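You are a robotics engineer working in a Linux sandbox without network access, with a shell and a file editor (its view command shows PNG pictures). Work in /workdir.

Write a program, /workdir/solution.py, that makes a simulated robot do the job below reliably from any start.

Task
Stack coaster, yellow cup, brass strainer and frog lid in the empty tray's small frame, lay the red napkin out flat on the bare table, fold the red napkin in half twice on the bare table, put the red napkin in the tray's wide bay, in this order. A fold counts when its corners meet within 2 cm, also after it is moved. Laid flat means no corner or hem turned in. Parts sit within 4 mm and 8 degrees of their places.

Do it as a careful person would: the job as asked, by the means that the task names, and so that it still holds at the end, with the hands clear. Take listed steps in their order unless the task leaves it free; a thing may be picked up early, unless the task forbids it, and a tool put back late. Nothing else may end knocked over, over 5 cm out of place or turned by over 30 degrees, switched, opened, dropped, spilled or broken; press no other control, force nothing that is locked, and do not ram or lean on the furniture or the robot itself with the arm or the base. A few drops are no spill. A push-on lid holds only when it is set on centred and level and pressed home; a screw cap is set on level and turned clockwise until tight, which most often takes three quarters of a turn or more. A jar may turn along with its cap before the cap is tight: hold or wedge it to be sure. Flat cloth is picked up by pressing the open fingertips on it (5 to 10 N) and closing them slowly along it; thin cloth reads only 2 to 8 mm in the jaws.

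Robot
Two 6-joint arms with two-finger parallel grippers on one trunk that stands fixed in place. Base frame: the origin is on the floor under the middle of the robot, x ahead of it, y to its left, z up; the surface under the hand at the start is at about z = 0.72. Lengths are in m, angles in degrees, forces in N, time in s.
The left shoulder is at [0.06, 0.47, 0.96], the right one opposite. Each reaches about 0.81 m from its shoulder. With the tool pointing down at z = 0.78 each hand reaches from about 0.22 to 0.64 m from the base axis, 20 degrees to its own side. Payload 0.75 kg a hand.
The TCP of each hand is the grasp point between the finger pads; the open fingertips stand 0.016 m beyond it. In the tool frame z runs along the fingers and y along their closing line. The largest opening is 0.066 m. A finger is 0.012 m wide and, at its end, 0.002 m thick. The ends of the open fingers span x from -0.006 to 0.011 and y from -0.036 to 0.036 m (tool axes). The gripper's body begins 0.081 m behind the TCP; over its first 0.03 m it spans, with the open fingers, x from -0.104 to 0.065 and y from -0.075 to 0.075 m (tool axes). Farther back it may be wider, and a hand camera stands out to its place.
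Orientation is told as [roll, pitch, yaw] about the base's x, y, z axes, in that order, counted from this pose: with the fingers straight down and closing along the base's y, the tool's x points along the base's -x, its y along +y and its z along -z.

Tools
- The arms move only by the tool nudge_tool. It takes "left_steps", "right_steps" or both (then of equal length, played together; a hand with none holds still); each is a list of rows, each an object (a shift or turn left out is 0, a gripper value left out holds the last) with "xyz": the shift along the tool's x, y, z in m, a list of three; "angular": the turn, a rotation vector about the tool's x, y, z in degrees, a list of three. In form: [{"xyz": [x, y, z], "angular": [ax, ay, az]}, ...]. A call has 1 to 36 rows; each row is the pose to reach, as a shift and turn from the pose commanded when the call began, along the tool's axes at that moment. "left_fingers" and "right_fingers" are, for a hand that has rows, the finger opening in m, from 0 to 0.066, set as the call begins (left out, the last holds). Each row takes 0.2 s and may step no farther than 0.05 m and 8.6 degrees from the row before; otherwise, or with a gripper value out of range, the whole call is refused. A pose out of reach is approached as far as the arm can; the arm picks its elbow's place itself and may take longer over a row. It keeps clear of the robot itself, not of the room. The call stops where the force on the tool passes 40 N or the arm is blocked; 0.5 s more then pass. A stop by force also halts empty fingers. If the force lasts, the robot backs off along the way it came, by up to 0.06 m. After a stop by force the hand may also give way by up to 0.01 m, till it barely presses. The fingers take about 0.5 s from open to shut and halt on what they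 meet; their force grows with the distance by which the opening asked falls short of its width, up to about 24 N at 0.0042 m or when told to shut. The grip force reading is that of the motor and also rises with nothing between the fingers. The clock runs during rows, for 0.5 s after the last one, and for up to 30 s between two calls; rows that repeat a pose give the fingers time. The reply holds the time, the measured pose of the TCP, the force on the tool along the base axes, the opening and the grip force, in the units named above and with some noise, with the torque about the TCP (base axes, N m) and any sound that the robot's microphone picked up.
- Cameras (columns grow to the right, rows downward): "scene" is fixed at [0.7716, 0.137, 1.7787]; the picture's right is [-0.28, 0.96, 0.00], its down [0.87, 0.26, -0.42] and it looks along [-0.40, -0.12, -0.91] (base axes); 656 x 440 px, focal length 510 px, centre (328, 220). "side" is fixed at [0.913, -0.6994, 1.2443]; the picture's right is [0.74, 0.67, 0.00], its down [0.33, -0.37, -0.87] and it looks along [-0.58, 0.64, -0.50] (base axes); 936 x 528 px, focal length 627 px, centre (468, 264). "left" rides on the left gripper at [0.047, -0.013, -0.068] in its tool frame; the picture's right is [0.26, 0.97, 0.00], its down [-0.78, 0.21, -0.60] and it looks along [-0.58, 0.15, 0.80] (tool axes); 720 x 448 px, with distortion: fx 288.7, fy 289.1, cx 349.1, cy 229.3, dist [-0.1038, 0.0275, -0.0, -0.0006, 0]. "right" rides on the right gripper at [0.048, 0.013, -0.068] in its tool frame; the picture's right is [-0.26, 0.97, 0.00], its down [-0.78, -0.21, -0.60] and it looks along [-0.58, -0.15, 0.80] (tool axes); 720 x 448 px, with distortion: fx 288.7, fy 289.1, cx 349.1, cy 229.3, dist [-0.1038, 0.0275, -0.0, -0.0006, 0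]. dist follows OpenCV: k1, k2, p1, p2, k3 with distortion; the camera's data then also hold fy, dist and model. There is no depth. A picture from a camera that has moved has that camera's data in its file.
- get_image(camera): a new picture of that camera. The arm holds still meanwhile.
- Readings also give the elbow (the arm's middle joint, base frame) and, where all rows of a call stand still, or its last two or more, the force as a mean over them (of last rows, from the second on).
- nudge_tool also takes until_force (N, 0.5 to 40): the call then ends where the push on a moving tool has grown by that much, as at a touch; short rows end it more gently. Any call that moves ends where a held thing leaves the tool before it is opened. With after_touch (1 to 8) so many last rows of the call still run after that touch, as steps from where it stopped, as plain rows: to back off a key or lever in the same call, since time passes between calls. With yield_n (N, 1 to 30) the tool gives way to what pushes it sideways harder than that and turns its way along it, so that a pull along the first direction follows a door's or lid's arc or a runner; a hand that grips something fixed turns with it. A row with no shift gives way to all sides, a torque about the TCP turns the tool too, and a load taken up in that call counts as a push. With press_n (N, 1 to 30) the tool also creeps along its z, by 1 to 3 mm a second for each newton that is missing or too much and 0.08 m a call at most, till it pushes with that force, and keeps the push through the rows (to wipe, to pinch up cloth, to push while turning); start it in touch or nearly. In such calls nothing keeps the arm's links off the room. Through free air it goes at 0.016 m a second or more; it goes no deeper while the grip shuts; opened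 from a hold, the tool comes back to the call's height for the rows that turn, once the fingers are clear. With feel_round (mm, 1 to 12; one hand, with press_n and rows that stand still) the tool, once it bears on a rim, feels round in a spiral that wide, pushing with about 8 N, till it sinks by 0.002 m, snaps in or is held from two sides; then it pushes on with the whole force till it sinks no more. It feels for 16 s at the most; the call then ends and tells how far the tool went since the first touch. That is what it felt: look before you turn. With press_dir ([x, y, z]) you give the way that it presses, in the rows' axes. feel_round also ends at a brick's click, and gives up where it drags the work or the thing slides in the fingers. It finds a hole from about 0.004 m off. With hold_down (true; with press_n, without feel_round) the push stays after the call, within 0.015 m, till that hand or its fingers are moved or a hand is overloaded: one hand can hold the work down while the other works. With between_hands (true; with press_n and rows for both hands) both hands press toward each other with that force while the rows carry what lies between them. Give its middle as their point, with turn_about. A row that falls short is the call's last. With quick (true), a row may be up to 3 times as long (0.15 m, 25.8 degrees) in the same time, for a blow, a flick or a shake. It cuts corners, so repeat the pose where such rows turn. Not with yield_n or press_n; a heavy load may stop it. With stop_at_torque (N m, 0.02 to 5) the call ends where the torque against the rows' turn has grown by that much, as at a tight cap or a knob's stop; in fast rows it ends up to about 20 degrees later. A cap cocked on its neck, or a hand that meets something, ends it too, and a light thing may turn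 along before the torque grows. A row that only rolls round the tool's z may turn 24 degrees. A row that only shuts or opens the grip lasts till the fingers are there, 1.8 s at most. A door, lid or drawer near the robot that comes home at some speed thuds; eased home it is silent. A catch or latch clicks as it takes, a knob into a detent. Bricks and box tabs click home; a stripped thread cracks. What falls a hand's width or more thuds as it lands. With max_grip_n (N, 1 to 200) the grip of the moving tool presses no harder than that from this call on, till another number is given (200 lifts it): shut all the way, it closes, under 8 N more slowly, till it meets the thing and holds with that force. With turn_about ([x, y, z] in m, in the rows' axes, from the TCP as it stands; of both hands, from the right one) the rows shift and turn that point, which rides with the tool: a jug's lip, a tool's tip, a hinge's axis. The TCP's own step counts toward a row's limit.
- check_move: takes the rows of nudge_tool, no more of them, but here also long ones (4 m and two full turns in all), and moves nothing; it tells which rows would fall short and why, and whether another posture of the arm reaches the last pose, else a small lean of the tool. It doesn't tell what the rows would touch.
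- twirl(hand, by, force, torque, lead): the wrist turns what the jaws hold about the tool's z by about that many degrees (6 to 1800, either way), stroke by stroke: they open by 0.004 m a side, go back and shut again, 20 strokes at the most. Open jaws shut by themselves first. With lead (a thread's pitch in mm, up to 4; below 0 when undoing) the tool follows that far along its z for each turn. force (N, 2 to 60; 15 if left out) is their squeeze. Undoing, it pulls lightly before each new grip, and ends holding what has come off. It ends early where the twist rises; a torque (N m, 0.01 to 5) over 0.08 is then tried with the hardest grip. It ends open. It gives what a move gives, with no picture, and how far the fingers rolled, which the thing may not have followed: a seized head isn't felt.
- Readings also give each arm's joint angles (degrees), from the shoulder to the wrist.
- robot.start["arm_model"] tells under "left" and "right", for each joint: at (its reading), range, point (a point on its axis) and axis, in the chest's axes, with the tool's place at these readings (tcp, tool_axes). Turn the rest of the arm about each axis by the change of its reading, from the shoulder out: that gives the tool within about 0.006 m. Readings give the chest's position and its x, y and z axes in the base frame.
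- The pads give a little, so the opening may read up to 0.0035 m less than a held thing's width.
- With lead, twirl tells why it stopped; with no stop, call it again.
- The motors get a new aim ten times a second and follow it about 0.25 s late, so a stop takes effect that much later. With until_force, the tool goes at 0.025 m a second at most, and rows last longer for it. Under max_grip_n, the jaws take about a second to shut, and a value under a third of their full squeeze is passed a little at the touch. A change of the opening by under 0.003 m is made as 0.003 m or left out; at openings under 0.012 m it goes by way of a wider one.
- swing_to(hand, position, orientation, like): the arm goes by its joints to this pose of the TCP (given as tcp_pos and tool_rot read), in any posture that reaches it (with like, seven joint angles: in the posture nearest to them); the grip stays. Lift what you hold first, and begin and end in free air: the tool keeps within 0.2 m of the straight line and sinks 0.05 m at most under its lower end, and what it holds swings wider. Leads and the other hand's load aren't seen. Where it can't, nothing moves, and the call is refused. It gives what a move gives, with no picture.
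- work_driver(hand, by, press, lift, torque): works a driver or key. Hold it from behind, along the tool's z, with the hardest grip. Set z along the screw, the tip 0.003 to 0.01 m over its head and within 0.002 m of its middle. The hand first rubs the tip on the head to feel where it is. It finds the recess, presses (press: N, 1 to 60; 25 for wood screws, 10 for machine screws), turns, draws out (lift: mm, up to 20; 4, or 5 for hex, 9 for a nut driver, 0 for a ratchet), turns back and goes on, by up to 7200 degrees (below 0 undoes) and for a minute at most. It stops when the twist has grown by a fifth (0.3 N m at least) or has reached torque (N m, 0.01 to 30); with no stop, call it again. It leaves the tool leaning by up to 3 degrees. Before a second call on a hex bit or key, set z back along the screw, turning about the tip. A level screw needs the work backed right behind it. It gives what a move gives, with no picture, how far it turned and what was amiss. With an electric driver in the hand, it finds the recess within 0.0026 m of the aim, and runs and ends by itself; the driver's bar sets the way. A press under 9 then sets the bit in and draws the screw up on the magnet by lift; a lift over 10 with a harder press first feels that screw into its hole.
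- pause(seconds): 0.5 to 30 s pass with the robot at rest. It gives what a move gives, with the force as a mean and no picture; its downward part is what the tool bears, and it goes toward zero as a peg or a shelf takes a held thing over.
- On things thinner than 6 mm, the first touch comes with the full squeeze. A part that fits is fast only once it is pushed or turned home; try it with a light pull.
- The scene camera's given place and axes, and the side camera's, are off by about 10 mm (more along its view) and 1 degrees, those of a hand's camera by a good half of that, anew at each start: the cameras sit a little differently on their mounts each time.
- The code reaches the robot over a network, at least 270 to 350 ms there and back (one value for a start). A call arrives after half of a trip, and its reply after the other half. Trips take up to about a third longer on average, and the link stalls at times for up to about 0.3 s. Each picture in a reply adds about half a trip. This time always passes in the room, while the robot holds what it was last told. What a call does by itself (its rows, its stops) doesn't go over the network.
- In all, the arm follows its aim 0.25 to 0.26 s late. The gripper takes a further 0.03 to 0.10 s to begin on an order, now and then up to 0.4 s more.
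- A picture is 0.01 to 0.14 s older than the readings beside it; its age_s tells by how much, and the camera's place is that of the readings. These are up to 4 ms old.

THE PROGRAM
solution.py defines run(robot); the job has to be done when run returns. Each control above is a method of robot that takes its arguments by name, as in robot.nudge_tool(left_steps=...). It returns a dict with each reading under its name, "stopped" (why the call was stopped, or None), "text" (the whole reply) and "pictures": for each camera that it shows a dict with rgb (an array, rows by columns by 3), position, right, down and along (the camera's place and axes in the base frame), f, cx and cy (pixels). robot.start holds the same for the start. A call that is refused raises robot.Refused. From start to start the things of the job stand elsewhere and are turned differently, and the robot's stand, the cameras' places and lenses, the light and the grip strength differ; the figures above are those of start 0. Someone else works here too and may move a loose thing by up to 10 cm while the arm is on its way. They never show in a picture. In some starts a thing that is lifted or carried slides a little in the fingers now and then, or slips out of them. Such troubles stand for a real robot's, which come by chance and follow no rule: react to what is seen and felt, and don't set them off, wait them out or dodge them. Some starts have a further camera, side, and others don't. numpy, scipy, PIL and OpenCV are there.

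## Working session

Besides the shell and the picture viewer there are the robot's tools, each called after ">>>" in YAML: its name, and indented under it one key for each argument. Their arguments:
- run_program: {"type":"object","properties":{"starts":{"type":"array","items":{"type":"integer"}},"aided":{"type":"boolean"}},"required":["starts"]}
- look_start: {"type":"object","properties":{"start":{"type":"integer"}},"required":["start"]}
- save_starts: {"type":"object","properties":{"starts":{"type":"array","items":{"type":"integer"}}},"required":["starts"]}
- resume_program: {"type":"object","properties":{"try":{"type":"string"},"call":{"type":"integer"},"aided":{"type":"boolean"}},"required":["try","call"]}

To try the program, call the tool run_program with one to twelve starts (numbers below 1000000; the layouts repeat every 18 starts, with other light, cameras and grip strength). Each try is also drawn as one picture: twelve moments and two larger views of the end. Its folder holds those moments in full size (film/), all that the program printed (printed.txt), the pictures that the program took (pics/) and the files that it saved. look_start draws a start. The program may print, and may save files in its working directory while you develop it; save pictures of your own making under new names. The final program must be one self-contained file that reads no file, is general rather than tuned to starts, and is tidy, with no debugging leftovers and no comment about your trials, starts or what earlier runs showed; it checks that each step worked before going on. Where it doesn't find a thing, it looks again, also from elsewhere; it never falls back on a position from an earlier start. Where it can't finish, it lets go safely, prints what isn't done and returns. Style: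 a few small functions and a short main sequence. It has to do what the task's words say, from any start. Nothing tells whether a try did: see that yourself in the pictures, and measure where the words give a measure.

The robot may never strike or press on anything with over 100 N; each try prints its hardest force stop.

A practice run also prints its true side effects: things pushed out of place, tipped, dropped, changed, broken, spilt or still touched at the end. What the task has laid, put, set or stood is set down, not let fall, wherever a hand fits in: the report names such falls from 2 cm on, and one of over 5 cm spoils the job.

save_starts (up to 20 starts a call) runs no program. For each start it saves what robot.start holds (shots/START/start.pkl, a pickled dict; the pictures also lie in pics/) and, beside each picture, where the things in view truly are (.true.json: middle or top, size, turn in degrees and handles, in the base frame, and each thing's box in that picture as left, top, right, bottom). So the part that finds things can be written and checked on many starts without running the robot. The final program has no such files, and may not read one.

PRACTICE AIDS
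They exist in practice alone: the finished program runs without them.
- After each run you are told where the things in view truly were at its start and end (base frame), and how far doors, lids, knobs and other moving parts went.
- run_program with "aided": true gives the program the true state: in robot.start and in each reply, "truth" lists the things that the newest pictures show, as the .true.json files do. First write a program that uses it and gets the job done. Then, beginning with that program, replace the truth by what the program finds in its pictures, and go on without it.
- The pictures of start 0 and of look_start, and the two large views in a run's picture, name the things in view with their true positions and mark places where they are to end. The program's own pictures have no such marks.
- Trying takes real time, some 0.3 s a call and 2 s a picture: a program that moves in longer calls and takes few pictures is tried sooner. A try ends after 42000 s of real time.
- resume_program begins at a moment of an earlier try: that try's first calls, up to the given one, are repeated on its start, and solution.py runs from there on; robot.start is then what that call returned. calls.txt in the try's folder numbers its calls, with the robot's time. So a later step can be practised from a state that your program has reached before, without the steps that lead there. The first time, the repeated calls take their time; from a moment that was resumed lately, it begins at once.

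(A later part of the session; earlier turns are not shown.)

View /workdir/tmp/v.png

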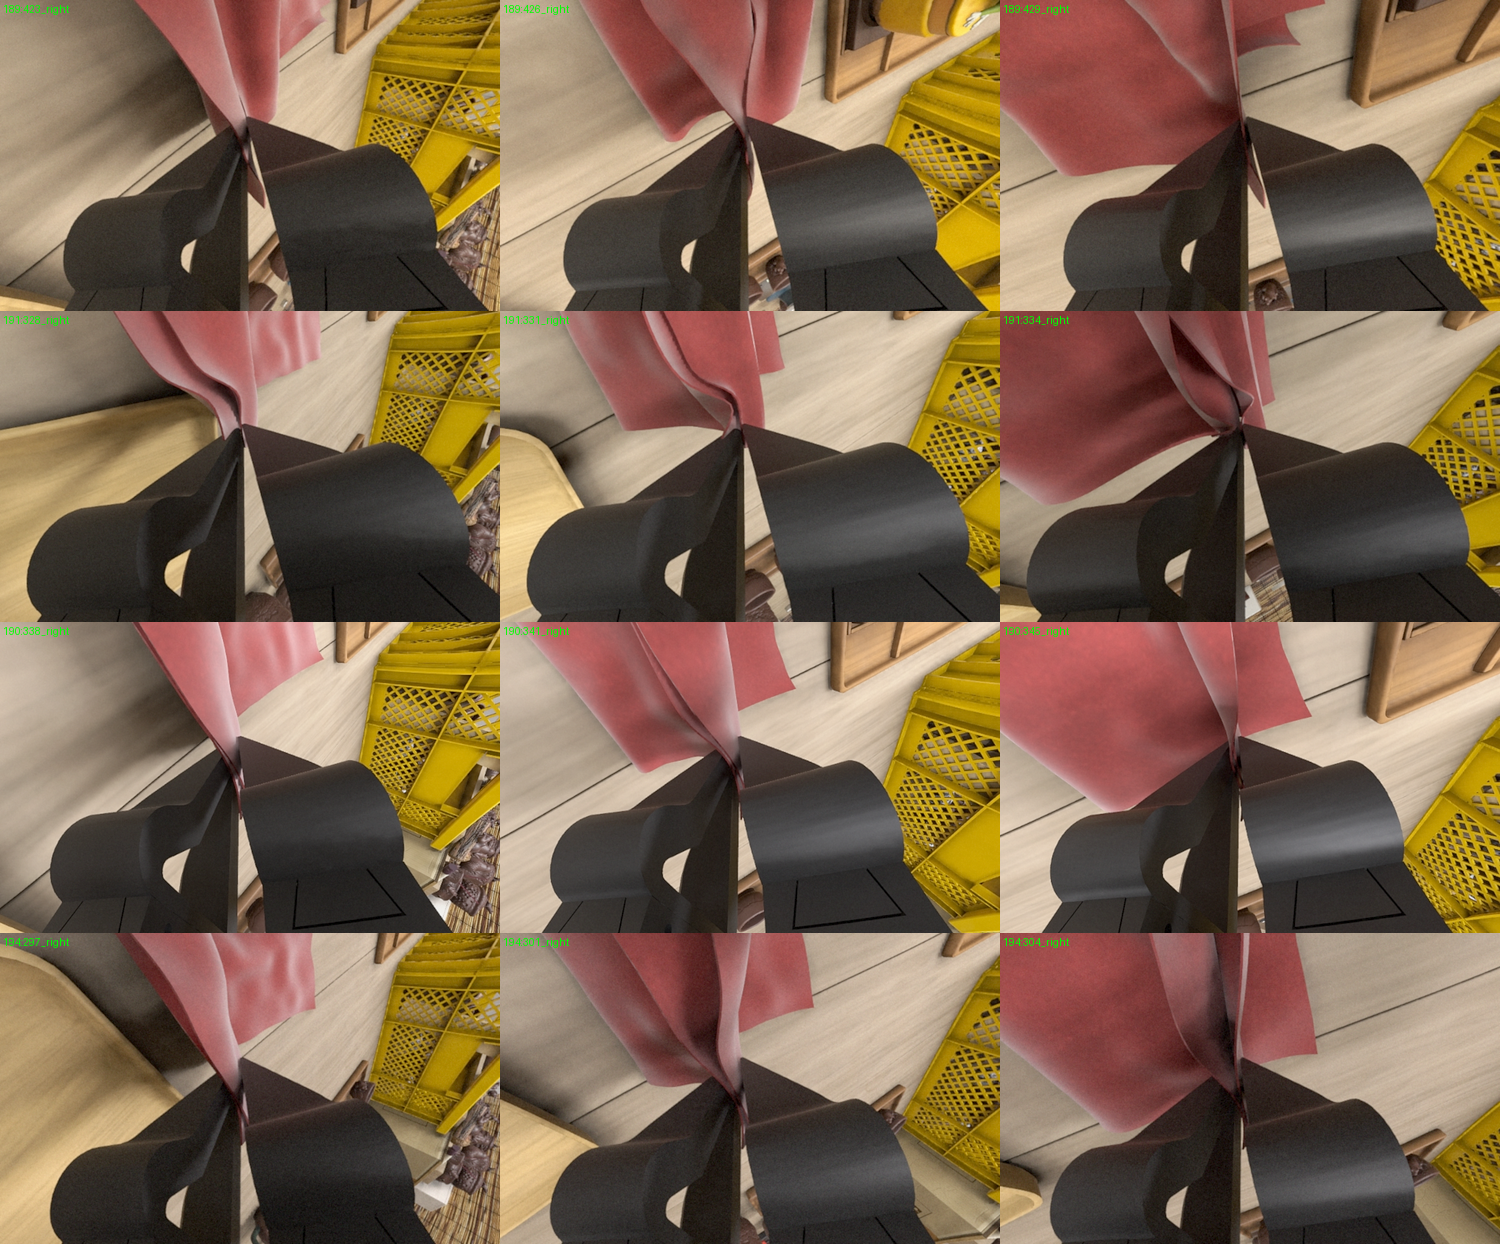

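```bash
cd /workdir; cat src/f_cloth.py src/g_lay.py
```

```text
# ---------------------------------------------------------------- seeing and gripping the napkin

SIDE = 0.268                 # length of a hem as it lies
HOLD = 0.121                 # half the distance between two hands that hold a hem by its corners
SWEEP = 0.057                # finger opening with which a corner is swept up
CREEP = 0.0035               # how far pressed fingertips slide away from the shoulder

Corner = namedtuple("Corner", "tip inward angle")


class Outline:
    """The napkin's outline in a square area of a picture, taken to lie at a height over the table."""

    def __init__(self, view, middle, half, height=0.003):
        cell = max(0.0007, half / 280)
        points = grid(middle[:2] - half, middle[:2] + half, cell, height)
        tints, seen = view.from_above(points)
        red = ndimage.binary_opening(seen & (tints[..., 0] - tints[..., 1] > (.2 if isinstance(view.mount, Arm) else .4)))
        hidden = cv2.morphologyEx(red.astype(np.uint8), cv2.MORPH_CLOSE, np.ones((61, 61))) * ~seen
        rims = cv2.findContours(red | hidden, cv2.RETR_EXTERNAL, cv2.CHAIN_APPROX_NONE)[0]
        rim = max(rims, key=cv2.contourArea, default=np.zeros((1, 1, 2), np.int32))
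        column, row = rim[:, 0].T
        run = np.r_[0, np.cumsum(norm(np.diff(points[row, column], axis=0)))]
        even = np.searchsorted(run, np.arange(0, run[-1] + 1e-6, 0.001)).clip(0, len(run) - 1)
        self.rim = points[row, column][even]
        self.real = ndimage.binary_erosion(seen, iterations=4)[row, column][even]
        self.area = cv2.contourArea(rim) * cell ** 2
        self.middle = points[cv2.fillPoly(np.zeros(red.shape, np.uint8), [rim], 1) > 0].mean(0)

    def tips(self, span=22, widest=125):
        """Its corners anticlockwise, as judged over span mm of the rim."""
        back, ahead = (unit(np.roll(self.rim, step, 0) - self.rim) for step in (span, -span))
        sharp = np.where(np.cross(ahead, back)[:, 2] > 0, dot(back, ahead), -1) + 1e-9 * np.arange(len(back))
        peaks = (sharp == ndimage.maximum_filter1d(sharp, 2 * span, mode="wrap")) & (sharp > np.cos(np.radians(widest)))
        found = []
        for index in np.flatnonzero(peaks & ndimage.minimum_filter1d(self.real, span, mode="wrap")):
            near, inward = np.take(self.rim, index + np.arange(-6, 7), 0, mode="wrap"), back[index] + ahead[index]
            found.append(Corner(near[np.argmin(near @ inward)], heading(inward), np.degrees(np.arccos(sharp[index]))))
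        return found

    def tip_near(self, point, within, **options):
        """The corner that is nearest to a point, or None."""
        near = [corner for corner in self.tips(**options) if norm((corner.tip - point)[:2]) < within]
        return min(near, key=lambda corner: norm((corner.tip - point)[:2]), default=None)

    def farthest(self, corner, way):
        """The point of the rim near a corner that lies farthest along a way; None if that is out of sight."""
        near = norm((self.rim - corner)[:, :2]) < .045
        index = np.argmax(self.rim @ way + near)
        return self.rim[index] if near[index] and self.real[index] else None

    def squared(self, corner, ways):
        """Where the two outermost edges near a corner would meet, given the ways out across them; None if hidden."""
        tip = self.farthest(corner, ways.sum(0))
        if tip is None:
            return None
        beyond = (self.rim[self.real & (norm(self.rim - tip) < .03)] - tip) @ ways.T
        return at_height(tip + beyond.max(0) @ ways, 0)

    def fills(self, length, width, slack):
        """Whether it is about a rectangle of this size."""
        size = sorted(cv2.minAreaRect(self.rim[:, :2].astype(np.float32))[1])
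        return np.allclose(size, [width, length], atol=slack) and self.area > (.92 - 6 * slack) * size[0] * size[1]

    def corners(self):
        """Its outermost points near left, near right, far right and far left."""
        yaw = wrap(cv2.minAreaRect(self.rim[:, :2].astype(np.float32))[2], 90)
        return np.array([self.rim[np.argmax(self.rim @ toward(yaw + 135 + 90 * k))] for k in range(4)])


def overview(rig, height=0.003):
    """The napkin's outline in the scene picture."""
    return Outline(look_over(rig), np.array([rig.room.edge + .2, TRAY.place[1] - .3]), 0.5, height)


def pinch_pose(tip, inward, bite, yaw, lean):
    """The fingertips on the table either side of a corner, reaching in from its tip as far as the bite."""
    pose = hand_pose([0, 0, 0], yaw, lean)
    end = apply(pose, np.outer(np.linspace(-.006, .011, 18), [1, 0, 0]))
    low = end[:, 2].min()
    return shifted(pose, at_height(tip + toward(inward) * (bite - max(end[end[:, 2] < low + .003] @ toward(inward))), -low))


def stance(rig, arm, tip, inward):
    """What the hand's easiest pinch of a corner costs, and its pose."""
    bite, best = (P.get('bl', .025), P.get('cl', 35)) if arm is rig.left else (P.get('br', .017), 10)
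    options = np.array(list(product(range(-30, 31, 5), range(-20, 51, 5))))
    poses = np.array([pinch_pose(tip, inward, bite, inward + turn_, lean) for turn_, lean in options])
    over = rig.room.arm_strain(arm, poses, SWEEP)[1].max(1)
    brink = poses[:, 0, 3] - np.abs(poses[:, 0, 1]) * SWEEP / 2 < rig.room.edge
    costs = np.abs(options - [0, best]) @ [2, 1] + 3000 * np.maximum(over + .003, 0) + NO_WAY * (brink | (over > .005))
    return costs.min(), poses[costs.argmin()]


def cheapest(rig, arm, options, width):
    """Of these poses, each with a cost, the best one that the arm can take."""
    over = rig.room.arm_strain(arm, np.array([pose for _, pose in options]), width)[1].max(1)
    return options[np.argmin([cost for cost, _ in options] + 1e4 * np.maximum(over + .008, 0))][1]


def has_cloth(*arms):
    return all(.0006 < arm.width < .012 for arm in arms)


def close_up(rig, arm, tip, inward):
    """Looks at a corner with the hand, and returns where its tip truly is; None if it is not there."""
    yaw = heading(stance(rig, arm, tip, inward)[1][:3, 1]) - 90
    rig.travel({arm: aimed(at_height(tip, 0), yaw, -5, .08)}, over=.1, grip=SWEEP)
    return Outline(rig.look(arm), tip, .07).tip_near(tip, .03, widest=140)


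def sweep(rig, arm, goal):
    """Sets the open fingertips on the table and shuts them on the cloth between them."""
    aim = {arm: shifted(goal, toward(heading(arm.shoulder - goal[:3, 3])) * CREEP)}
    rig.steer(lifted(aim, .03), give=(0.003, 10, 10, 5), grip=SWEEP, max_grip_n=200)
    rig.lower(aim, hover=.014, within=.002)
    rig.press(arm, 6, 3)
    arm.floor = np.clip(arm.tip[2] - goal[2, 3] + .001, -.005, .002)
    DBG('pressed', arm, goal)
    for force in (6, 4, 3):
        if arm.width > .012:
            rig.press(arm, force, 2, grip=0)
    return has_cloth(arm)


def pinch_corner(rig, arm, corner):
    """Takes a corner of a single layer by its tip."""
    found = close_up(rig, arm, corner.tip, corner.inward)
    cost, goal = stance(rig, arm, (found or corner).tip, corner.inward)
    return found and cost < NO_WAY and sweep(rig, arm, goal)


def edge_pose(point, yaw, lean):
    """A hand with the lowest part of its fingertips on a point."""
    return hand_pose(point, yaw, lean) @ frame(position=[-.0025 - .0085 * np.clip(lean / 8, -1, 1), 0, 0])


def touch(rig, arm, point, width, force):
    """Presses the fingertips on the cloth."""
    goal = {arm: cheapest(rig, arm, [(lean, edge_pose(at_height(point, .004), heading(point - arm.shoulder), lean))
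                                     for lean in range(0, 46, 5)], width)}
    rig.travel(lifted(goal, .03), over=.09, grip=width)
    rig.move(goal, speed=0.04, free=False)
    rig.press(arm, force, 3)


def tow(rig, point, by, width=.04):
    """Draws the fingertips along the table, and the cloth with them unless it is held."""
    arm = min(rig.arms, key=lambda arm: norm(point + by / 2 - arm.shoulder) + (arm.tip[2] < TABLE + .015))
    touch(rig, arm, point, width, 3)
    rig.steer({arm: shifted(arm.pose, by + unit(by) * .01)}, give=LEVEL, speed=0.05, **arm.pressing(3))
    rig.steer(lifted(now([arm]), .05), give=FREE)


def let_go(rig, arms, width=0.045):
    """Opens and lifts those of the hands that are not wide open."""
    if arms := [arm for arm in arms if arm.width < .063]:
        rig.stay(arms, grip=width)
        rig.steer(lifted(now(arms), .05), give=FREE, speed=0.08)




# ---------------------------------------------------------------- laying the napkin out

def lane(room, x, half):
    """The lowest and highest y along which a thing of this half width can be drawn over bare table toward x."""
    free = [y for y in np.arange(DISH.place[1], TRAY.place[1], .005)
            if room.bare([at_height([x + ahead, y], 0) for ahead in np.arange(0, SIDE, .02)], 0.005)]
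    if len(free) * .005 < SIDE:
        raise Trouble("there is no room on the table for the napkin")
    half = min(half, (free[-1] - free[0]) / 2)
    return free[0] + half, free[-1] - half


def lay_site(room):
    """Where the middle of the flat napkin's near hem is to lie."""
    x = max(room.edge + .035, .29)
    return at_height([x, np.clip(0, *lane(room, x, SIDE / 2 + .05))], 0)


def take_wad(rig, arm, wad, yaw):
    """Pinches a wad of the heaped napkin lightly, at about this heading."""
    goal = cheapest(rig, arm, [(abs(turn_) + lean, hand_pose(wad, yaw + turn_, lean))
                               for turn_ in range(-70, 71, 10) for lean in range(0, 41, 5)], .06)
    rig.travel({arm: shifted(goal, UP * .07)}, grip=.06, max_grip_n=12)
    if rig.room.top_near(wad, 0) > TABLE and not still_there(DISH, rig.look(arm)):
        return False
    rig.lower({arm: goal}, hover=.035, within=.002)
    rig.press(arm, 6, 3)
    rig.press(arm, 6, 1, grip=0)
    return arm.width > .002


def draw_out(rig, heap, site):
    """Draws the heap low out of the dish and round a bend, hand after hand, so that two corners trail flat."""
    yaw = DISH.yaw + 90
    wad = at_height(heap + toward(yaw - 10) * .043, .075)
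    bend = at_height([site[0] + .075, min(TRAY.place[1] - .225, DISH.place[1] + .39)], .065)
    way = [(wad, yaw), *zip(np.linspace(wad + toward(yaw) * P.get('knee', .13), bend - [0, .04, 0], 6), np.linspace(yaw, 88, 6)),
           (bend + [.025, -.01, 0], 70), (bend + [.095, 0, -.015], 50)]
    for arm, about in ((rig.right, 0), (rig.left, -180)):
        part = list(takewhile(lambda station: norm((station[0] - arm.shoulder)[:2]) < .7, way))
        if len(part) < 2 or not take_wad(rig, arm, at_height(part[0][0], .008), part[0][1] + about):
            return
        twist, way = heading(arm.pose[:3, 1]) - 90 - part[0][1], way[len(part) - 1:]
        part.append((at_height(part[-1][0], .015), part[-1][1]))
        rig.steer(*[{arm: hand_pose(tip, yaw + twist, 10)} for tip, yaw in part], speed=0.1, free=False)
        let_go(rig, [arm])
        park(rig)


def lies_flat(room, outline):
    """Whether the napkin lies square to the robot on the bare table, stretched out and with four sharp corners."""
    corners = outline.corners()
    sides, diagonals = (norm(corners - np.roll(corners, step, 0)) for step in (1, 2))
    return (sides.min() > .235 and diagonals.min() > .338 and outline.area > .062
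            and room.bare(.92 * corners + .08 * outline.middle, 0)
            and abs(heading(corners[2:].sum(0) - corners[:2].sum(0))) < 12
            and all(outline.tip_near(corner, .012, span=16, widest=145) for corner in corners))


def handy(rig, arm, tip, inward, margin=.012, cost=110):
    """Whether a hand can pinch a corner there."""
    return rig.room.bare([tip], margin) and stance(rig, arm, tip, inward)[0] < cost


def fetch(rig, arm, tip, inward):
    """Draws a corner into the reach of the hand that is to pinch it."""
    shifts = [toward(way) * by for way in range(0, 360, 30) for by in (.04, .08, .12, .16, .2)]
    for shift in sorted(shifts, key=lambda shift: norm(tip + shift - arm.shoulder) + 2 * norm(shift)):
        if handy(rig, arm, tip + shift, inward, .02, 90):
            return tow(rig, tip + toward(inward) * .035, shift)


def best_pair(rig, outline, tried, slant):
    """A corner for each hand: best both ends of a straight hem, and not at places that have been tried.

    The hem that trailed out of the dish is the one without twists. slant tells how it was last left.
    """
    def cost(pair):
        chord = pair[1].tip - pair[0].tip
        first, last = (np.argmin(norm(outline.rim - corner.tip)) for corner in pair)
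        rim = np.roll(outline.rim, -first, 0)[:(last - first) % len(outline.rim) + 1]
        bulge, askew = np.abs(np.cross(rim - rim[0], unit(chord))).max(), wrap(heading(chord) + 90)
        return (bulge + max(.19 - norm(chord), 0) + np.interp(askew, [-180, -105, 0, 105, 180], [.3, 0, 0, .005, .3])
                + sum(max(angle - 98, 0) / 600 - .02 * handy(rig, arm, tip, inward) for arm, (tip, inward, angle) in zip(rig.arms, pair))
                + abs(askew - slant) / 700
                + sum(.03 for tips in tried if norm(tips - [corner.tip for corner in pair]).max() < .045))

    pairs = [pair for pair in permutations(outline.tips(widest=140), 2) if norm(pair[0].tip - pair[1].tip) > .12]
    if not pairs:
        raise Trouble("cannot see two corners of the napkin")
    return min(pairs, key=cost)


def straighten(rig, corner):
    """Pulls the hem straight between the right hand and the other corner, and returns that as it then lies."""
    chord, arm = rig.right.tip - corner.tip, rig.right
    if norm(chord) > .23:
        return corner
    way = heading(chord) + np.clip(wrap(-90 - heading(chord)), -25, 25)
    yaw = heading(arm.pose[:3, 1]) - 90
    rig.steer(lifted(now([arm]), .04), *[
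        {arm: hand_pose(at_height(corner.tip + toward(way) * away, height), yaw + share * wrap(way + 135 - yaw), 10)}
        for away, height, share in ((.205, .1, .6), (.235, .08, 1), (.24, .04, 1))], speed=0.1, free=False)
    return Outline(rig.look(), corner.tip, .12).tip_near(corner.tip, .07, widest=140)


def spread(rig, site, half):
    """Lifts the napkin by the two held corners, twice half apart, and lays it down from its far hem to the site."""
    def hem(ahead, height, lean=10):
        return {arm: hand_pose(site + [ahead, half * side, height + arm.floor], -45 * side, lean)
                for arm, side in zip(rig.arms, (1, -1))}

    far = min(.345, .675 - site[0])
    rig.steer(lifted(now(rig.arms), .04), speed=0.08)
    rig.steer(hem(.08, .15), hem(.2, .31, 35), hem(far, .30, 55), give=(0.003, 15, 20, 15), free=False)
    rig.steer(hem(far - .005, .245, 55), hem(.205, .21, 35), hem(.125, .16, 20), hem(.055, .08), hem(.012, .025),
              give=(0.002, 15, 20, 15), speed=0.1, free=False)
    rig.steer(hem(.002, .006), speed=0.06, free=False)


def trails_curled(rig, site):
    """Whether the napkin lies open beyond the hands, but with a far corner turned in."""
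    outline = Outline(rig.look(), site + [SIDE / 2, 0, 0], .22)
    far = [outline.tip_near(site + [.25, side * SIDE / 2, 0], .04, span=16, widest=115) for side in (1, -1)]
    return any(far) and not all(far)


def lay_by(rig, pair, site):
    """Lays the napkin out by two corners. False if it did not come to that."""
    DBG('hem', dict(zip(rig.arms, pair)))
    for arm, (tip, inward, _) in zip(rig.arms, pair):
        if not handy(rig, arm, tip, inward):
            fetch(rig, arm, tip, inward)
            return False
    other = pinch_corner(rig, rig.right, pair[1]) and straighten(rig, pair[0])
    if not (other and has_cloth(rig.right) and pinch_corner(rig, rig.left, other)):
        return False
    sharp = max(other.angle, pair[1].angle) < 110
    spread(rig, site, HOLD if sharp else np.clip(norm(rig.left.tip - rig.right.tip) / 2, .085, HOLD))
    if sharp and has_cloth(*rig.arms) and trails_curled(rig, site):
        spread(rig, site, HOLD)
    rig.steer({rig.left: shifted(tilted(rig.left.pose, 135, P.get('back', 25)), -UP * .003)}, speed=0.06, free=False)
    DBG('release', rig.left)
    return True


def lay_out(rig):
    """Lays the napkin out flat on the bare table."""
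    tried, slant = [], 0
    for attempt in range(P.get('lay', 14)):
        outline, site = overview(rig), lay_site(rig.room)
        if lies_flat(rig.room, outline):
            return
        with suppress(Trouble):
            if norm((outline.middle - DISH.place)[:2]) < .15:
                slant = 60
                draw_out(rig, overview(rig, .02).middle, site)
            else:
                pair = best_pair(rig, outline, tried, slant)
                tried.append(np.array([corner.tip for corner in pair]))
                slant *= not lay_by(rig, pair, site)
        let_go(rig, rig.arms)
    raise Trouble("the napkin does not lie flat")
```

```bash
cd /workdir; cat src/h_fold.py src/h_turn.py src/i_main.py
```

```text
# ---------------------------------------------------------------- the first fold
# The hands pinch both ends of the napkin's middle line and lift it by them. Then they draw it toward the robot
# and down, so that the two hanging halves come to lie on each other.
P = {}

RIDGE = (0.001, 20, 6, 3)    # how readily hands yield that hold this line
HEMS = ([0, 3], [1, 2])      # near and far corner of the left and the right hem
PRESS = 8                    # force with which the pinch begins
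# Stations of the draw: distance from its end, height, and tilt of the hands.
DRAW = [(.215, .15, 10), (.21, .128, 10), (.16, .105, 12), (.11, .083, 17), (.055, .055, 25), (0, .02, 35)]


def radial(arm, point, line):
    """The heading along a line that points away from the arm's shoulder."""
    outward = heading(point - arm.shoulder)
    return outward + wrap(line - outward, 180)


def hem_axes(corners, hem):
    """The directions along a hem, and out of the cloth there."""
    near, far = corners[hem]
    along = unit(far - near)
    return along, np.cross(along, UP) * np.sign(np.cross(along, UP) @ (near - corners.mean(0)))


def hem_ends(outlines, corners, hem):
    """Both ends of a hem, each in the outline for its corner; None where hidden."""
    along, out = hem_axes(corners, hem)
    return [outlines[k].farthest(corners[k], way * along + .3 * out) for k, way in zip(hem, (-1, 1))]


def corner_outlines(rig, corners):
    """The napkin's outline at each corner, as the hand on that side sees it from above."""
    outlines, line = {}, heading(corners[0] - corners[1])
    for pair in zip(*HEMS):
        rig.travel({arm: aimed(at_height(corners[k], 0), radial(arm, corners.mean(0), line), 0, .09)
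                    for arm, k in zip(rig.arms, pair)}, over=.07, grip=.06)
        for arm, k in zip(rig.arms, pair):
            outlines[k] = Outline(rig.look(arm), .6 * corners[k] + .4 * corners.mean(0), .14)
    return outlines


def hem_middle(whole, outlines, corners, hem):
    """The point that is to be pinched and the length of the hem beyond it; None if the hem is not where it was."""
    (along, out), ends = hem_axes(corners, hem), hem_ends(outlines, corners, hem)
    if any(end is None for end in ends):
        return None
    middle = (np.mean(ends, 0) - along * .002 + ends[1] - along * .136) / 2
    rim = np.vstack([whole.rim] + [outlines[k].rim[outlines[k].real] for k in hem]) - middle
    rim = rim[(np.abs(rim @ along) < .03) & (np.abs(rim @ out) < .035)]
    if len(rim) < 30:
        return None
    return at_height(middle + out * (np.median(rim @ out) - .012), .002), (ends[1] - middle) @ along


def line_grips(rig, points, width):
    """Both hands' poses on two points: in reach, clear of each other and leaning inward a little."""
    leans, line = np.arange(-50, 51, 5), heading(points[0] - points[1])
    picks = np.indices((len(leans), len(leans))).reshape(2, -1)
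    poses = {arm: np.array([edge_pose(point, radial(arm, np.mean(points, 0), line), lean) for lean in leans])[pick]
             for arm, point, pick in zip(rig.arms, points, picks)}
    strain = rig.room.strain(poses, dict.fromkeys(poses, width + .008), rig.arms).max(1)
    best = np.argmin(((leans[picks] - 15) ** 2).sum(0) / 1e6 + strain)
    DBG('grips', leans[picks[:, best]], strain[best], points)
    return {arm: poses[arm][best] for arm in poses} if strain[best] < Room.MARGIN else None


def bear_down(rig, shifts, grip=None):
    """Presses the hands on the table while their fingertips swing along it, about the point where the arm gives."""
    swings = {arm: np.r_[shift[:2], 0, np.cross(shift, UP) / .28] for arm, shift in shifts.items()}
    down = -unit(sum(arm.pose[2, :3] for arm in shifts))
    rig.send({arm: [arm.row(nudged(arm.sent, swing * share)) for share in (.5, 1, 1)] for arm, swing in swings.items()},
             grip, {"press_n": PRESS, "press_dir": down.tolist()})


def land(rig, arm, goal):
    """Presses the open fingertips on the cloth, again and again until they are centred on the goal."""
    aim, inward = goal, unit((arm.shoulder - goal[:3, 3]) * [1, 1, 0])
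    for attempt in range(4):
        for height in (.05, .03)[not attempt:]:
            rig.move(lifted({arm: aim}, height))
        rig.move({arm: aim}, speed=0.04, free=False)
        bear_down(rig, {arm: inward * .0056})
        miss = (arm.tip - goal[:3, 3]) * [1, 1, 0]
        DBG('land', arm, goal)
        if abs(miss @ goal[:3, 1]) < .0015 and norm(miss) < .004:
            break
        aim = shifted(aim, -miss)


def iron(rig, arm, goal, width):
    """Presses flat the pleat that an earlier pinch has left, and opens to a width."""
    for grip in (.026, .004):
        rig.move(lifted({arm: goal}, .025), grip=grip)
        rig.move({arm: goal}, speed=0.04, free=False)
        rig.press(arm, 10, 3)
        rig.move(lifted({arm: goal}, .04))
    rig.move(lifted({arm: goal}, .04), grip=width)


def pinch_line(rig, goals, width, pleated):
    """Shuts both hands on the cloth at once, so that one ridge rises between them."""
    rig.travel(lifted(goals, .04), over=.06, give=RIDGE, grip=width, max_grip_n=200)
    for arm in pleated:
        iron(rig, arm, goals[arm], width)
    DBG('before', goals, width)
    for arm in sorted(goals, key=lambda arm: goals[arm][0, 3]):
        land(rig, arm, goals[arm])
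    DBG('stage', goals, width)
    for grip in (.75 * width, .5 * width):
        bear_down(rig, {arm: (goals[arm][:3, 3] - arm.tip) * .8 for arm in goals}, grip)
        DBG('stage', goals, width)
    rig.stay(rig.arms, grip=0)


def uneven(rig, before, goals, lengths):
    """The hands that have pinched beside the middle, as the far corners tell by how far they were drawn in."""
    corners, view, arms = before.corners(), rig.look(), []
    for arm, hem, length in zip(rig.arms, HEMS, lengths):
        along = hem_axes(corners, hem)[0]
        old, new = (hem_ends([outline] * 4, corners, hem)[1] for outline in (before, Outline(view, corners[hem[1]], .07)))
        if has_cloth(arm) and old is not None and new is not None:
            drawn = (old - new + arm.tip - goals[arm][:3, 3]) @ along - .002
            DBG('drawn', arm, [length, drawn, length - drawn])
            if (length - drawn > .129 and drawn < .007) or (length - drawn < .118 and drawn > .018):
                arms.append(arm)
    return arms


def pinch_middle(rig):
    """Pinches the napkin's middle line, anew while the pinch is uneven or slips, and pulls it taut.

    Returns the poses of the hands as if they held it so on the table, or None.
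    """
    pleated = []
    for width in (.033, .036, .039, .042):
        outline = overview(rig)
        corners = outline.corners()
        outlines = corner_outlines(rig, corners)
        middles = [hem_middle(outline, outlines, corners, hem) for hem in HEMS]
        if not all(middles):
            continue
        points, lengths = zip(*middles)
        if goals := line_grips(rig, points, width):
            pinch_line(rig, goals, width, pleated)
            pleated = uneven(rig, outline, goals, lengths)
            if has_cloth(*rig.arms) and (not pleated or width > .038):
                line = points[0] - points[1]
                pull = unit(line) * np.clip(P.get('taut', .266) - norm(line), .01, .03) / 2
                held = {arm: shifted(arm.pose, pull * side) for arm, side in zip(rig.arms, (1, -1))}
                rig.steer(lifted(now(rig.arms), .015), lifted(held, .03), give=RIDGE, speed=0.06)
                if has_cloth(*rig.arms):
                    return held
                rig.steer(lifted(goals, .002), give=RIDGE, speed=0.05, free=False)
            bear_down(rig, {arm: 0 * UP for arm in rig.arms}, width)
            let_go(rig, rig.arms, width)
    return None


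def carried(held, place, yaw, tilt):
    """The hands that hold a line, moved so that it lies at a place across a heading, and tilted toward that."""
    left, right = (pose[:3, 3] for pose in held.values())
    motion = level(place, yaw) @ np.linalg.inv(level(at_height((left + right) / 2, 0), heading(left - right) - 90))
    return {arm: tilted(motion @ pose, yaw, tilt) for arm, pose in held.items()}


def draw_stations(held, end):
    return [carried(held, end + [ahead, 0, height], 0, tilt) for ahead, height, tilt in DRAW]


def draw_ends(rig):
    """Points where the draw can end, each with a cost: best with a gap to the dish, and in reach of the left hand."""
    x = max(rig.room.edge + .016, .305)
    low, high = lane(rig.room, x, SIDE / 2 + .012)
    ends = [at_height([x + ahead, aside], 0)
            for aside in np.linspace(max(low, -.1), max(min(high, .12), low), 13) for ahead in (0, .012, .025)]
    return [(abs(end[1] - max(.045, low + .07)) + abs(end[0] - .33) + 4 * max(norm((end - rig.left.shoulder)[:2]) - .55, 0), end)
            for end in ends]


def easiest_end(rig, held):
    """The end of the draw for which the hands have to turn aside least."""
    def cost(option):
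        stations = fill(draw_stations(held, option[1]), 0.04, 12)
        eased, strain = rig.ease(stations, RIDGE)
        twist = max(norm(gap(planned[arm], poses[arm])[1][::2]) for planned, poses in zip(stations, eased) for arm in held)
        return option[0] + 15 * strain + .2 * twist

    return min(draw_ends(rig), key=cost)[1]


def draw_down(rig, held):
    """Lifts the pinched line, draws the napkin down toward the robot and lets go."""
    line = rig.left.tip - rig.right.tip
    (ahead, height, tilt), yaw, end = DRAW[0], wrap(heading(line) - 90), easiest_end(rig, held)
    first, last = at_height(rig.right.tip + line / 2, height), end + [ahead, 0, height]
    rig.steer(lifted(held, height - .005), give=RIDGE, speed=0.08)
    rig.steer(*[carried(held, first + (last - first) * share ** 2, yaw * (1 - share), tilt * share)
                for share in (.25, .5, .75, 1)], give=RIDGE, speed=0.1)
    DBG('hang')
    rig.steer(*draw_stations(held, end)[1:], give=RIDGE, speed=0.06)
    DBG('down', end)
    rig.stay(rig.arms, grip=.025)
    rig.steer({arm: shifted(arm.pose, [-.012, 0, .03]) for arm in rig.arms}, speed=0.05)
    rig.steer(lifted(now(rig.arms), .05), give=FREE)


def fold_once(rig):
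    """Folds the flat napkin in half. True if it then lies as a neat strip."""
    held = pinch_middle(rig)
    if not held:
        return False
    draw_down(rig, held)
    return overview(rig).fills(.283, .143, .018)


# ---------------------------------------------------------------- the second fold, and stowing
# One hand lifts an end of the folded napkin a little by its crease. The other one passes a finger under the raised
# hem and along it to the open corner. So it takes all layers there by their faces, flat and in line.

# Stations of that finger: shares of its depth and of the hem, height and share of its roll; and height of the crease.
SLIDE = [(-.9, 1, .03, 1, .05), (-.3, 1, .014, 1, .05), (.95, 1, .004, 1, .05), (1, .45, .003, .5, .048), (1, 0, .003, 0, .025)]


class End:
    """The right (side 1) or left end of the folded napkin. Its axes run into the cloth, to the crease and up."""

    def __init__(self, corner, yaw, side, opposite=None):
        self.corner, self.yaw, self.side, self.opposite = at_height(corner, 0), yaw, side, opposite
        self.axes = np.array([toward(yaw), toward(yaw + 90 * side), UP])

    def at(self, *offset):
        return self.corner + np.array(offset) @ self.axes

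    def sight(self, view):
        """Puts the open corner where a picture shows it. False if it does not."""
        corner = Outline(view, self.corner, .08, .006).squared(self.corner, -self.axes[:2])
        DBG('sight', self, corner)
        self.corner = self.corner if corner is None else corner
        return corner is not None

    def crease_hand(self, tip, share):
        """The hand that holds the crease, after a share of the turn."""
        return tilted(hand_pose(tip, self.yaw + 190 + 135 * share), self.yaw - 125, 32)

    def corner_hand(self, tip, tilt, lean, roll=0):
        """The hand that holds the open corner, tilted into the cloth, leaning and rolled away from the crease."""
        return tilted(hand_pose(tip, self.yaw - (90 + roll) * self.side, lean), self.yaw, tilt)


def standing(pose, width, point):
    """The tilted hand, opened to a width, with the middle of its lower fingertip just over a point."""
    edge = apply(pose, [[x, -np.sign(pose[2, 1]) * (width / 2 + .002), 0] for x in (-.006, .011)])
    return shifted(pose, point - np.r_[edge.mean(0)[:2], edge[:, 2].min()])


def pinch_crease(rig, arm, end, guess, along):
    """Pins the layers near the crease's end with one fingertip, and rolls the crease up against it with the other."""
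    width, tilt = P.get('w', .036), P.get('tilt', 7)
    rig.travel({arm: aimed(guess, end.yaw + 180, 20, .09)}, grip=width, max_grip_n=200)
    crease = Outline(rig.look(arm), guess, .07, .006).squared(guess, end.axes[:2] * [[-1], [1]])
    if crease is None:
        return False
    DBG('crease', end, crease)
    goal = cheapest(rig, arm, [(abs(lean - 20), standing(tilted(hand_pose(crease, end.yaw + 180, lean), end.yaw - 90 * end.side, tilt),
                                                         width, crease + [along, .012, .002] @ end.axes))
                               for lean in range(5, 51, 5)], width)
    rig.steer({arm: shifted(goal, UP * .03)})
    rig.lower({arm: goal}, hover=.012, within=.003)
    for grip in (width, .026, .016, 0):
        rig.press(arm, P.get('fm', 5), 3, grip=grip)
        DBG('closing', arm)
    DBG('pinched', end, arm)
    return has_cloth(arm)


def ear_length(view):
    """How far the cloth reaches up the lower finger of the open hand."""
    backs, across = np.meshgrid(np.arange(0, .05, .001), -np.sign(view.hand[2, 1]) * np.arange(.018, .04, .001))
    tints = view.from_above(apply(view.hand, np.dstack([0 * backs - .012, across, -backs])))[0]
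    return .007 + .65 * backs[tints[..., 0] - tints[..., 1] > .2].max(initial=0)


def take_corner(rig, arm, lifter, end, bite):
    """Raises the pinched crease, slides a finger in under it and on to the open corner, and shuts the hand there."""
    def raised(height):
        return {lifter: shifted(pinch, [0, -height ** 2 / .22, height] @ end.axes)}

    def slide(tilt, lean, back, roll):
        run = (lifter.tip - end.corner) @ end.axes[1] - bite
        return [{arm: standing(end.corner_hand(end.corner, tilt, lean - back * rolled, roll * rolled), OPEN,
                               end.at(into * bite, bite - .005 + run * share, height))} | raised(crease)
                for into, share, height, rolled, crease in SLIDE]

    pinch = tilted(lifter.pose, end.yaw - 90 * end.side, max(30 - np.degrees(abs(lifter.pose[2, 1])), 0))
    rig.steer(raised(.03), raised(.05), speed=0.05)
    if not (end.sight(rig.look(arm)) and has_cloth(lifter)):
        rig.steer(raised(.015), speed=0.05)
        return False
    way = min((slide(*angles) for angles in product((57, 53, 49, 45), (10, -5), (0, 12, 24), (0, 15, 30))),
              key=lambda way: max(rig.strain(way), .002))
    for part in (way[:2], way[2:3], way[3:]):
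        rig.steer(*part, give=(.001, 5, 10, 10), speed=0.05)
        DBG('slide', end, arm)
    finger = arm.pose[:3, 1] * -np.sign(arm.pose[2, 1]) * arm.width / 2
    end.bite, end.span = end.axes @ (arm.tip + finger - end.corner), (pinch[:3, 3] - arm.tip) @ end.axes[1]
    end.ear = ear_length(rig.look(arm))
    rig.steer({arm: shifted(arm.pose, .6 * finger)}, give=FREE, grip=0, speed=0.03)
    return has_cloth(arm, lifter)


def slip_off(rig, arm):
    """Opens the hand a little and draws it back along its fingers."""
    rig.stay([arm], grip=.024)
    rig.steer({arm: arm.pose @ frame(position=-UP * .05)}, give=FREE, speed=0.06)


def take_end(rig, side, along, bite, thickness):
    """Takes an end of the folded napkin in both hands, anew while layers are missing. Returns the end, or None."""
    lifter, taker = rig.arms[::side]
    for least in (thickness, 0, 0):
        corners = overview(rig).corners()
        crease, corner, opposite = corners[[1, 2, 3] if side > 0 else [0, 3, 2]]
        end = End(corner, heading(side * np.array([1, -1, -1, 1]) @ corners), side, opposite)
        DBG('end', end)
        rig.travel({taker: end.corner_hand(end.at(-.03, -.01, .085), 30, 0)}, grip=OPEN, max_grip_n=200)
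        taken = pinch_crease(rig, lifter, end, crease, along) and take_corner(rig, taker, lifter, end, bite)
        DBG('taken', end, taken)
        if taken and taker.width > least:
            return end
        for arm in (taker, lifter):
            slip_off(rig, arm)
    return None


def turn_over(rig, end):
    """Draws the strip along by its held end, turns that over like a page and lays it on the other end.

    How high the end is lifted sets the length of the upper half. If that is short, it drags the lower corner along.
    """
    def hands(angle, radius):
        ray, share = [-np.cos(np.radians(angle)), 0, np.sin(np.radians(angle))] @ far.axes, angle / 180
        tip = far.at(-SIDE / 2, end.bite[1] - P.get('out', .006) * share, .004) + ray * radius
        return {rig.left: far.crease_hand(tip + far.axes[1] * (end.span - .002 - .002 * share) + ray * (end.ear - .008) * share, share),
                rig.right: far.corner_hand(tip, 60 - 50 * share, 10)}

    def swing(*stations):
        rig.steer(*[hands(*station) for station in stations], give=(.002, 15, 20, 15), speed=0.06)
        view, lower, before = rig.look(rig.right), End(far.corner, -90, -1), far.corner
        view.clear[:, :int(view.project(rig.right.tip)[0]) + 10] = 0
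        lower.sight(view)
        far.corner = lower.corner
        DBG('far', far)
        return far.corner[1] - before[1]

    x, y, _ = end.opposite
    clear = DISH.place[1] + .085 * np.abs(toward(DISH.yaw)).sum()
    far, lift, reach = End([x, min(max(clear + SIDE / 2 + .01, (x - .42) / 2), y)], 90, 1), SIDE / 2 - end.ear - P.get('lift', .013), SIDE / 2 - end.ear - P.get('reach', .011)
    first = hands(25, .09)
    ahead = far.axes[0] * max(rig.right.tip[1] - first[rig.right][1, 3] - .02, 0)
    rig.steer({arm: shifted(first[arm], ahead) for arm in rig.arms}, give=(.002, 15, 20, 15), speed=0.06, free=False)
    swing((25, .09), (60, .08))
    for attempt in range(3):
        swing((90, lift), (120, lift - .005))
        dragged = swing((145, reach), (165, reach))
        if dragged < .005:
            break
        swing((130, lift - .015))
        lift += dragged / 2
    rig.steer(hands(P.get('last', 174), reach), give=(.002, 15, 20, 15), speed=0.04, free=False)
    DBG('far', far)
    smooth_off(rig, rig.arms, far.axes[0])


def smooth_off(rig, arms, way):
    """Lets go of corners that stand up between the fingers, and wipes them down along a way."""
    rig.stay(arms, grip=P.get('op', .026))
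    DBG('off', arms[-1])
    rig.steer({arm: shifted(arm.pose, way * P.get('wipe', .045) + UP * .004) for arm in arms}, give=(.002, 15, 20, 15), speed=0.04)
    DBG('off', arms[-1])
    rig.steer(lifted(now(arms), .07), give=FREE)


def fold_again(rig):
    """Folds the strip in half."""
    end = take_end(rig, 1, P.get('along2', .025), P.get('bite2', .028), 0)
    if not end:
        return False
    turn_over(rig, end)
    return overview(rig).fills(.145, .14, .018)


def fold_napkin(rig):
    """Lays the napkin out and folds it twice; begins anew if a fold does not come out."""
    for attempt in range(P.get('tries', 3)):
        lay_out(rig)
        if fold_once(rig) and fold_again(rig):
            return
        let_go(rig, rig.arms)
    raise Trouble("the corners do not meet")


# Stations of the hand that lays the folded napkin down: x, y and height from its middle, lean and tilt.
STAND = [(-.005, -.07, .19, 30, 0), (-.005, -.074, .15, 30, 5), (.012, -.055, .122, 20, 15), (.02, -.012, .095, 13, 28),
         (.024, .018, .058, 12, 38), (.032, .028, .03, 12, 40), (.044, .032, .02, 12, 40)]


def make_room(rig):
    """Draws the folded napkin away from the stack, if a hand would not fit between them."""
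    corners = overview(rig).corners()
    by = corners[[0, 3], 1].mean() - TRAY.place[1] + .3
    if by > .015:
        tow(rig, corners[1:3].mean(0) + [0, .035, 0], toward(-90) * by)


def stow(rig):
    """Lifts the folded napkin by its open corner, stands it on its fold in the tray's wide bay and lays it down."""
    def hand(place, x, y, height, lean, tilt):
        return {rig.left: place @ tilted(hand_pose([x, y, height], 0, lean), -90, tilt)}

    make_room(rig)
    end = take_end(rig, -1, P.get('along3', .04), P.get('bite3', .035), P.get('thick', .0024))
    if not end:
        raise Trouble("cannot pick up the folded napkin")
    slip_off(rig, rig.right)
    park(rig, [rig.right])
    here, bay = level(end.at(.07, .07, 0), end.yaw + 90), TRAY.pose @ frame(position=[0, .044, .006])
    rig.steer(*[hand(here, *station) for station in ((.04, .03, .07, 15, 32), (.01, .02, .13, 25, 15), (-.02, .03, .19, 30, 0))], speed=0.08)
    DBG('carry', 'up')
    rig.travel(hand(bay, 0, -.02, .28, 30, 0), over=.29, give=HELD, speed=0.12)
    for way in (STAND[:2], STAND[2:4], STAND[4:]):
        rig.steer(*[hand(bay, *station) for station in way], give=(.002, 15, 20, 15), speed=0.07)
        DBG('carry', 'lay')
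    slip_off(rig, rig.left)
    DBG('off', rig.left)
    if not overview(rig).fills(.145, .14, .03):
        raise Trouble("the napkin has come unfolded")


def DBG(*a):
    pass


# ---------------------------------------------------------------- the job

def withdraw(rig):
    """Sets down whatever the hands still hold, and takes them clear."""
    for arm in rig.arms:
        if .0006 < arm.width < .059:
            floor = rig.room.top_near(arm.tip, .03) + .003
            rig.move({arm: shifted(arm.pose, UP * min(0, floor - arm.tip[2]))}, speed=0.04, free=False, until_force=10)
            rig.stay([arm], grip=OPEN)
            rig.move(lifted(now([arm]), .06), speed=0.06)
    park(rig)


def run(robot):
    rig = Rig(robot)
    steps = {"find the things": survey,
             **{f"stack the {part.name}": partial(stack, part=part) for part in PARTS},
             "lay out and fold the napkin": fold_napkin,
             "put the napkin in the tray": stow}
    try:
        for name in list(steps):
            steps[name](rig)
            del steps[name]
    except Trouble as trouble:
        print(f"Not done: {'; '.join(steps)}. Reason: {trouble}.")
        with suppress(Trouble):
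            withdraw(rig)
```

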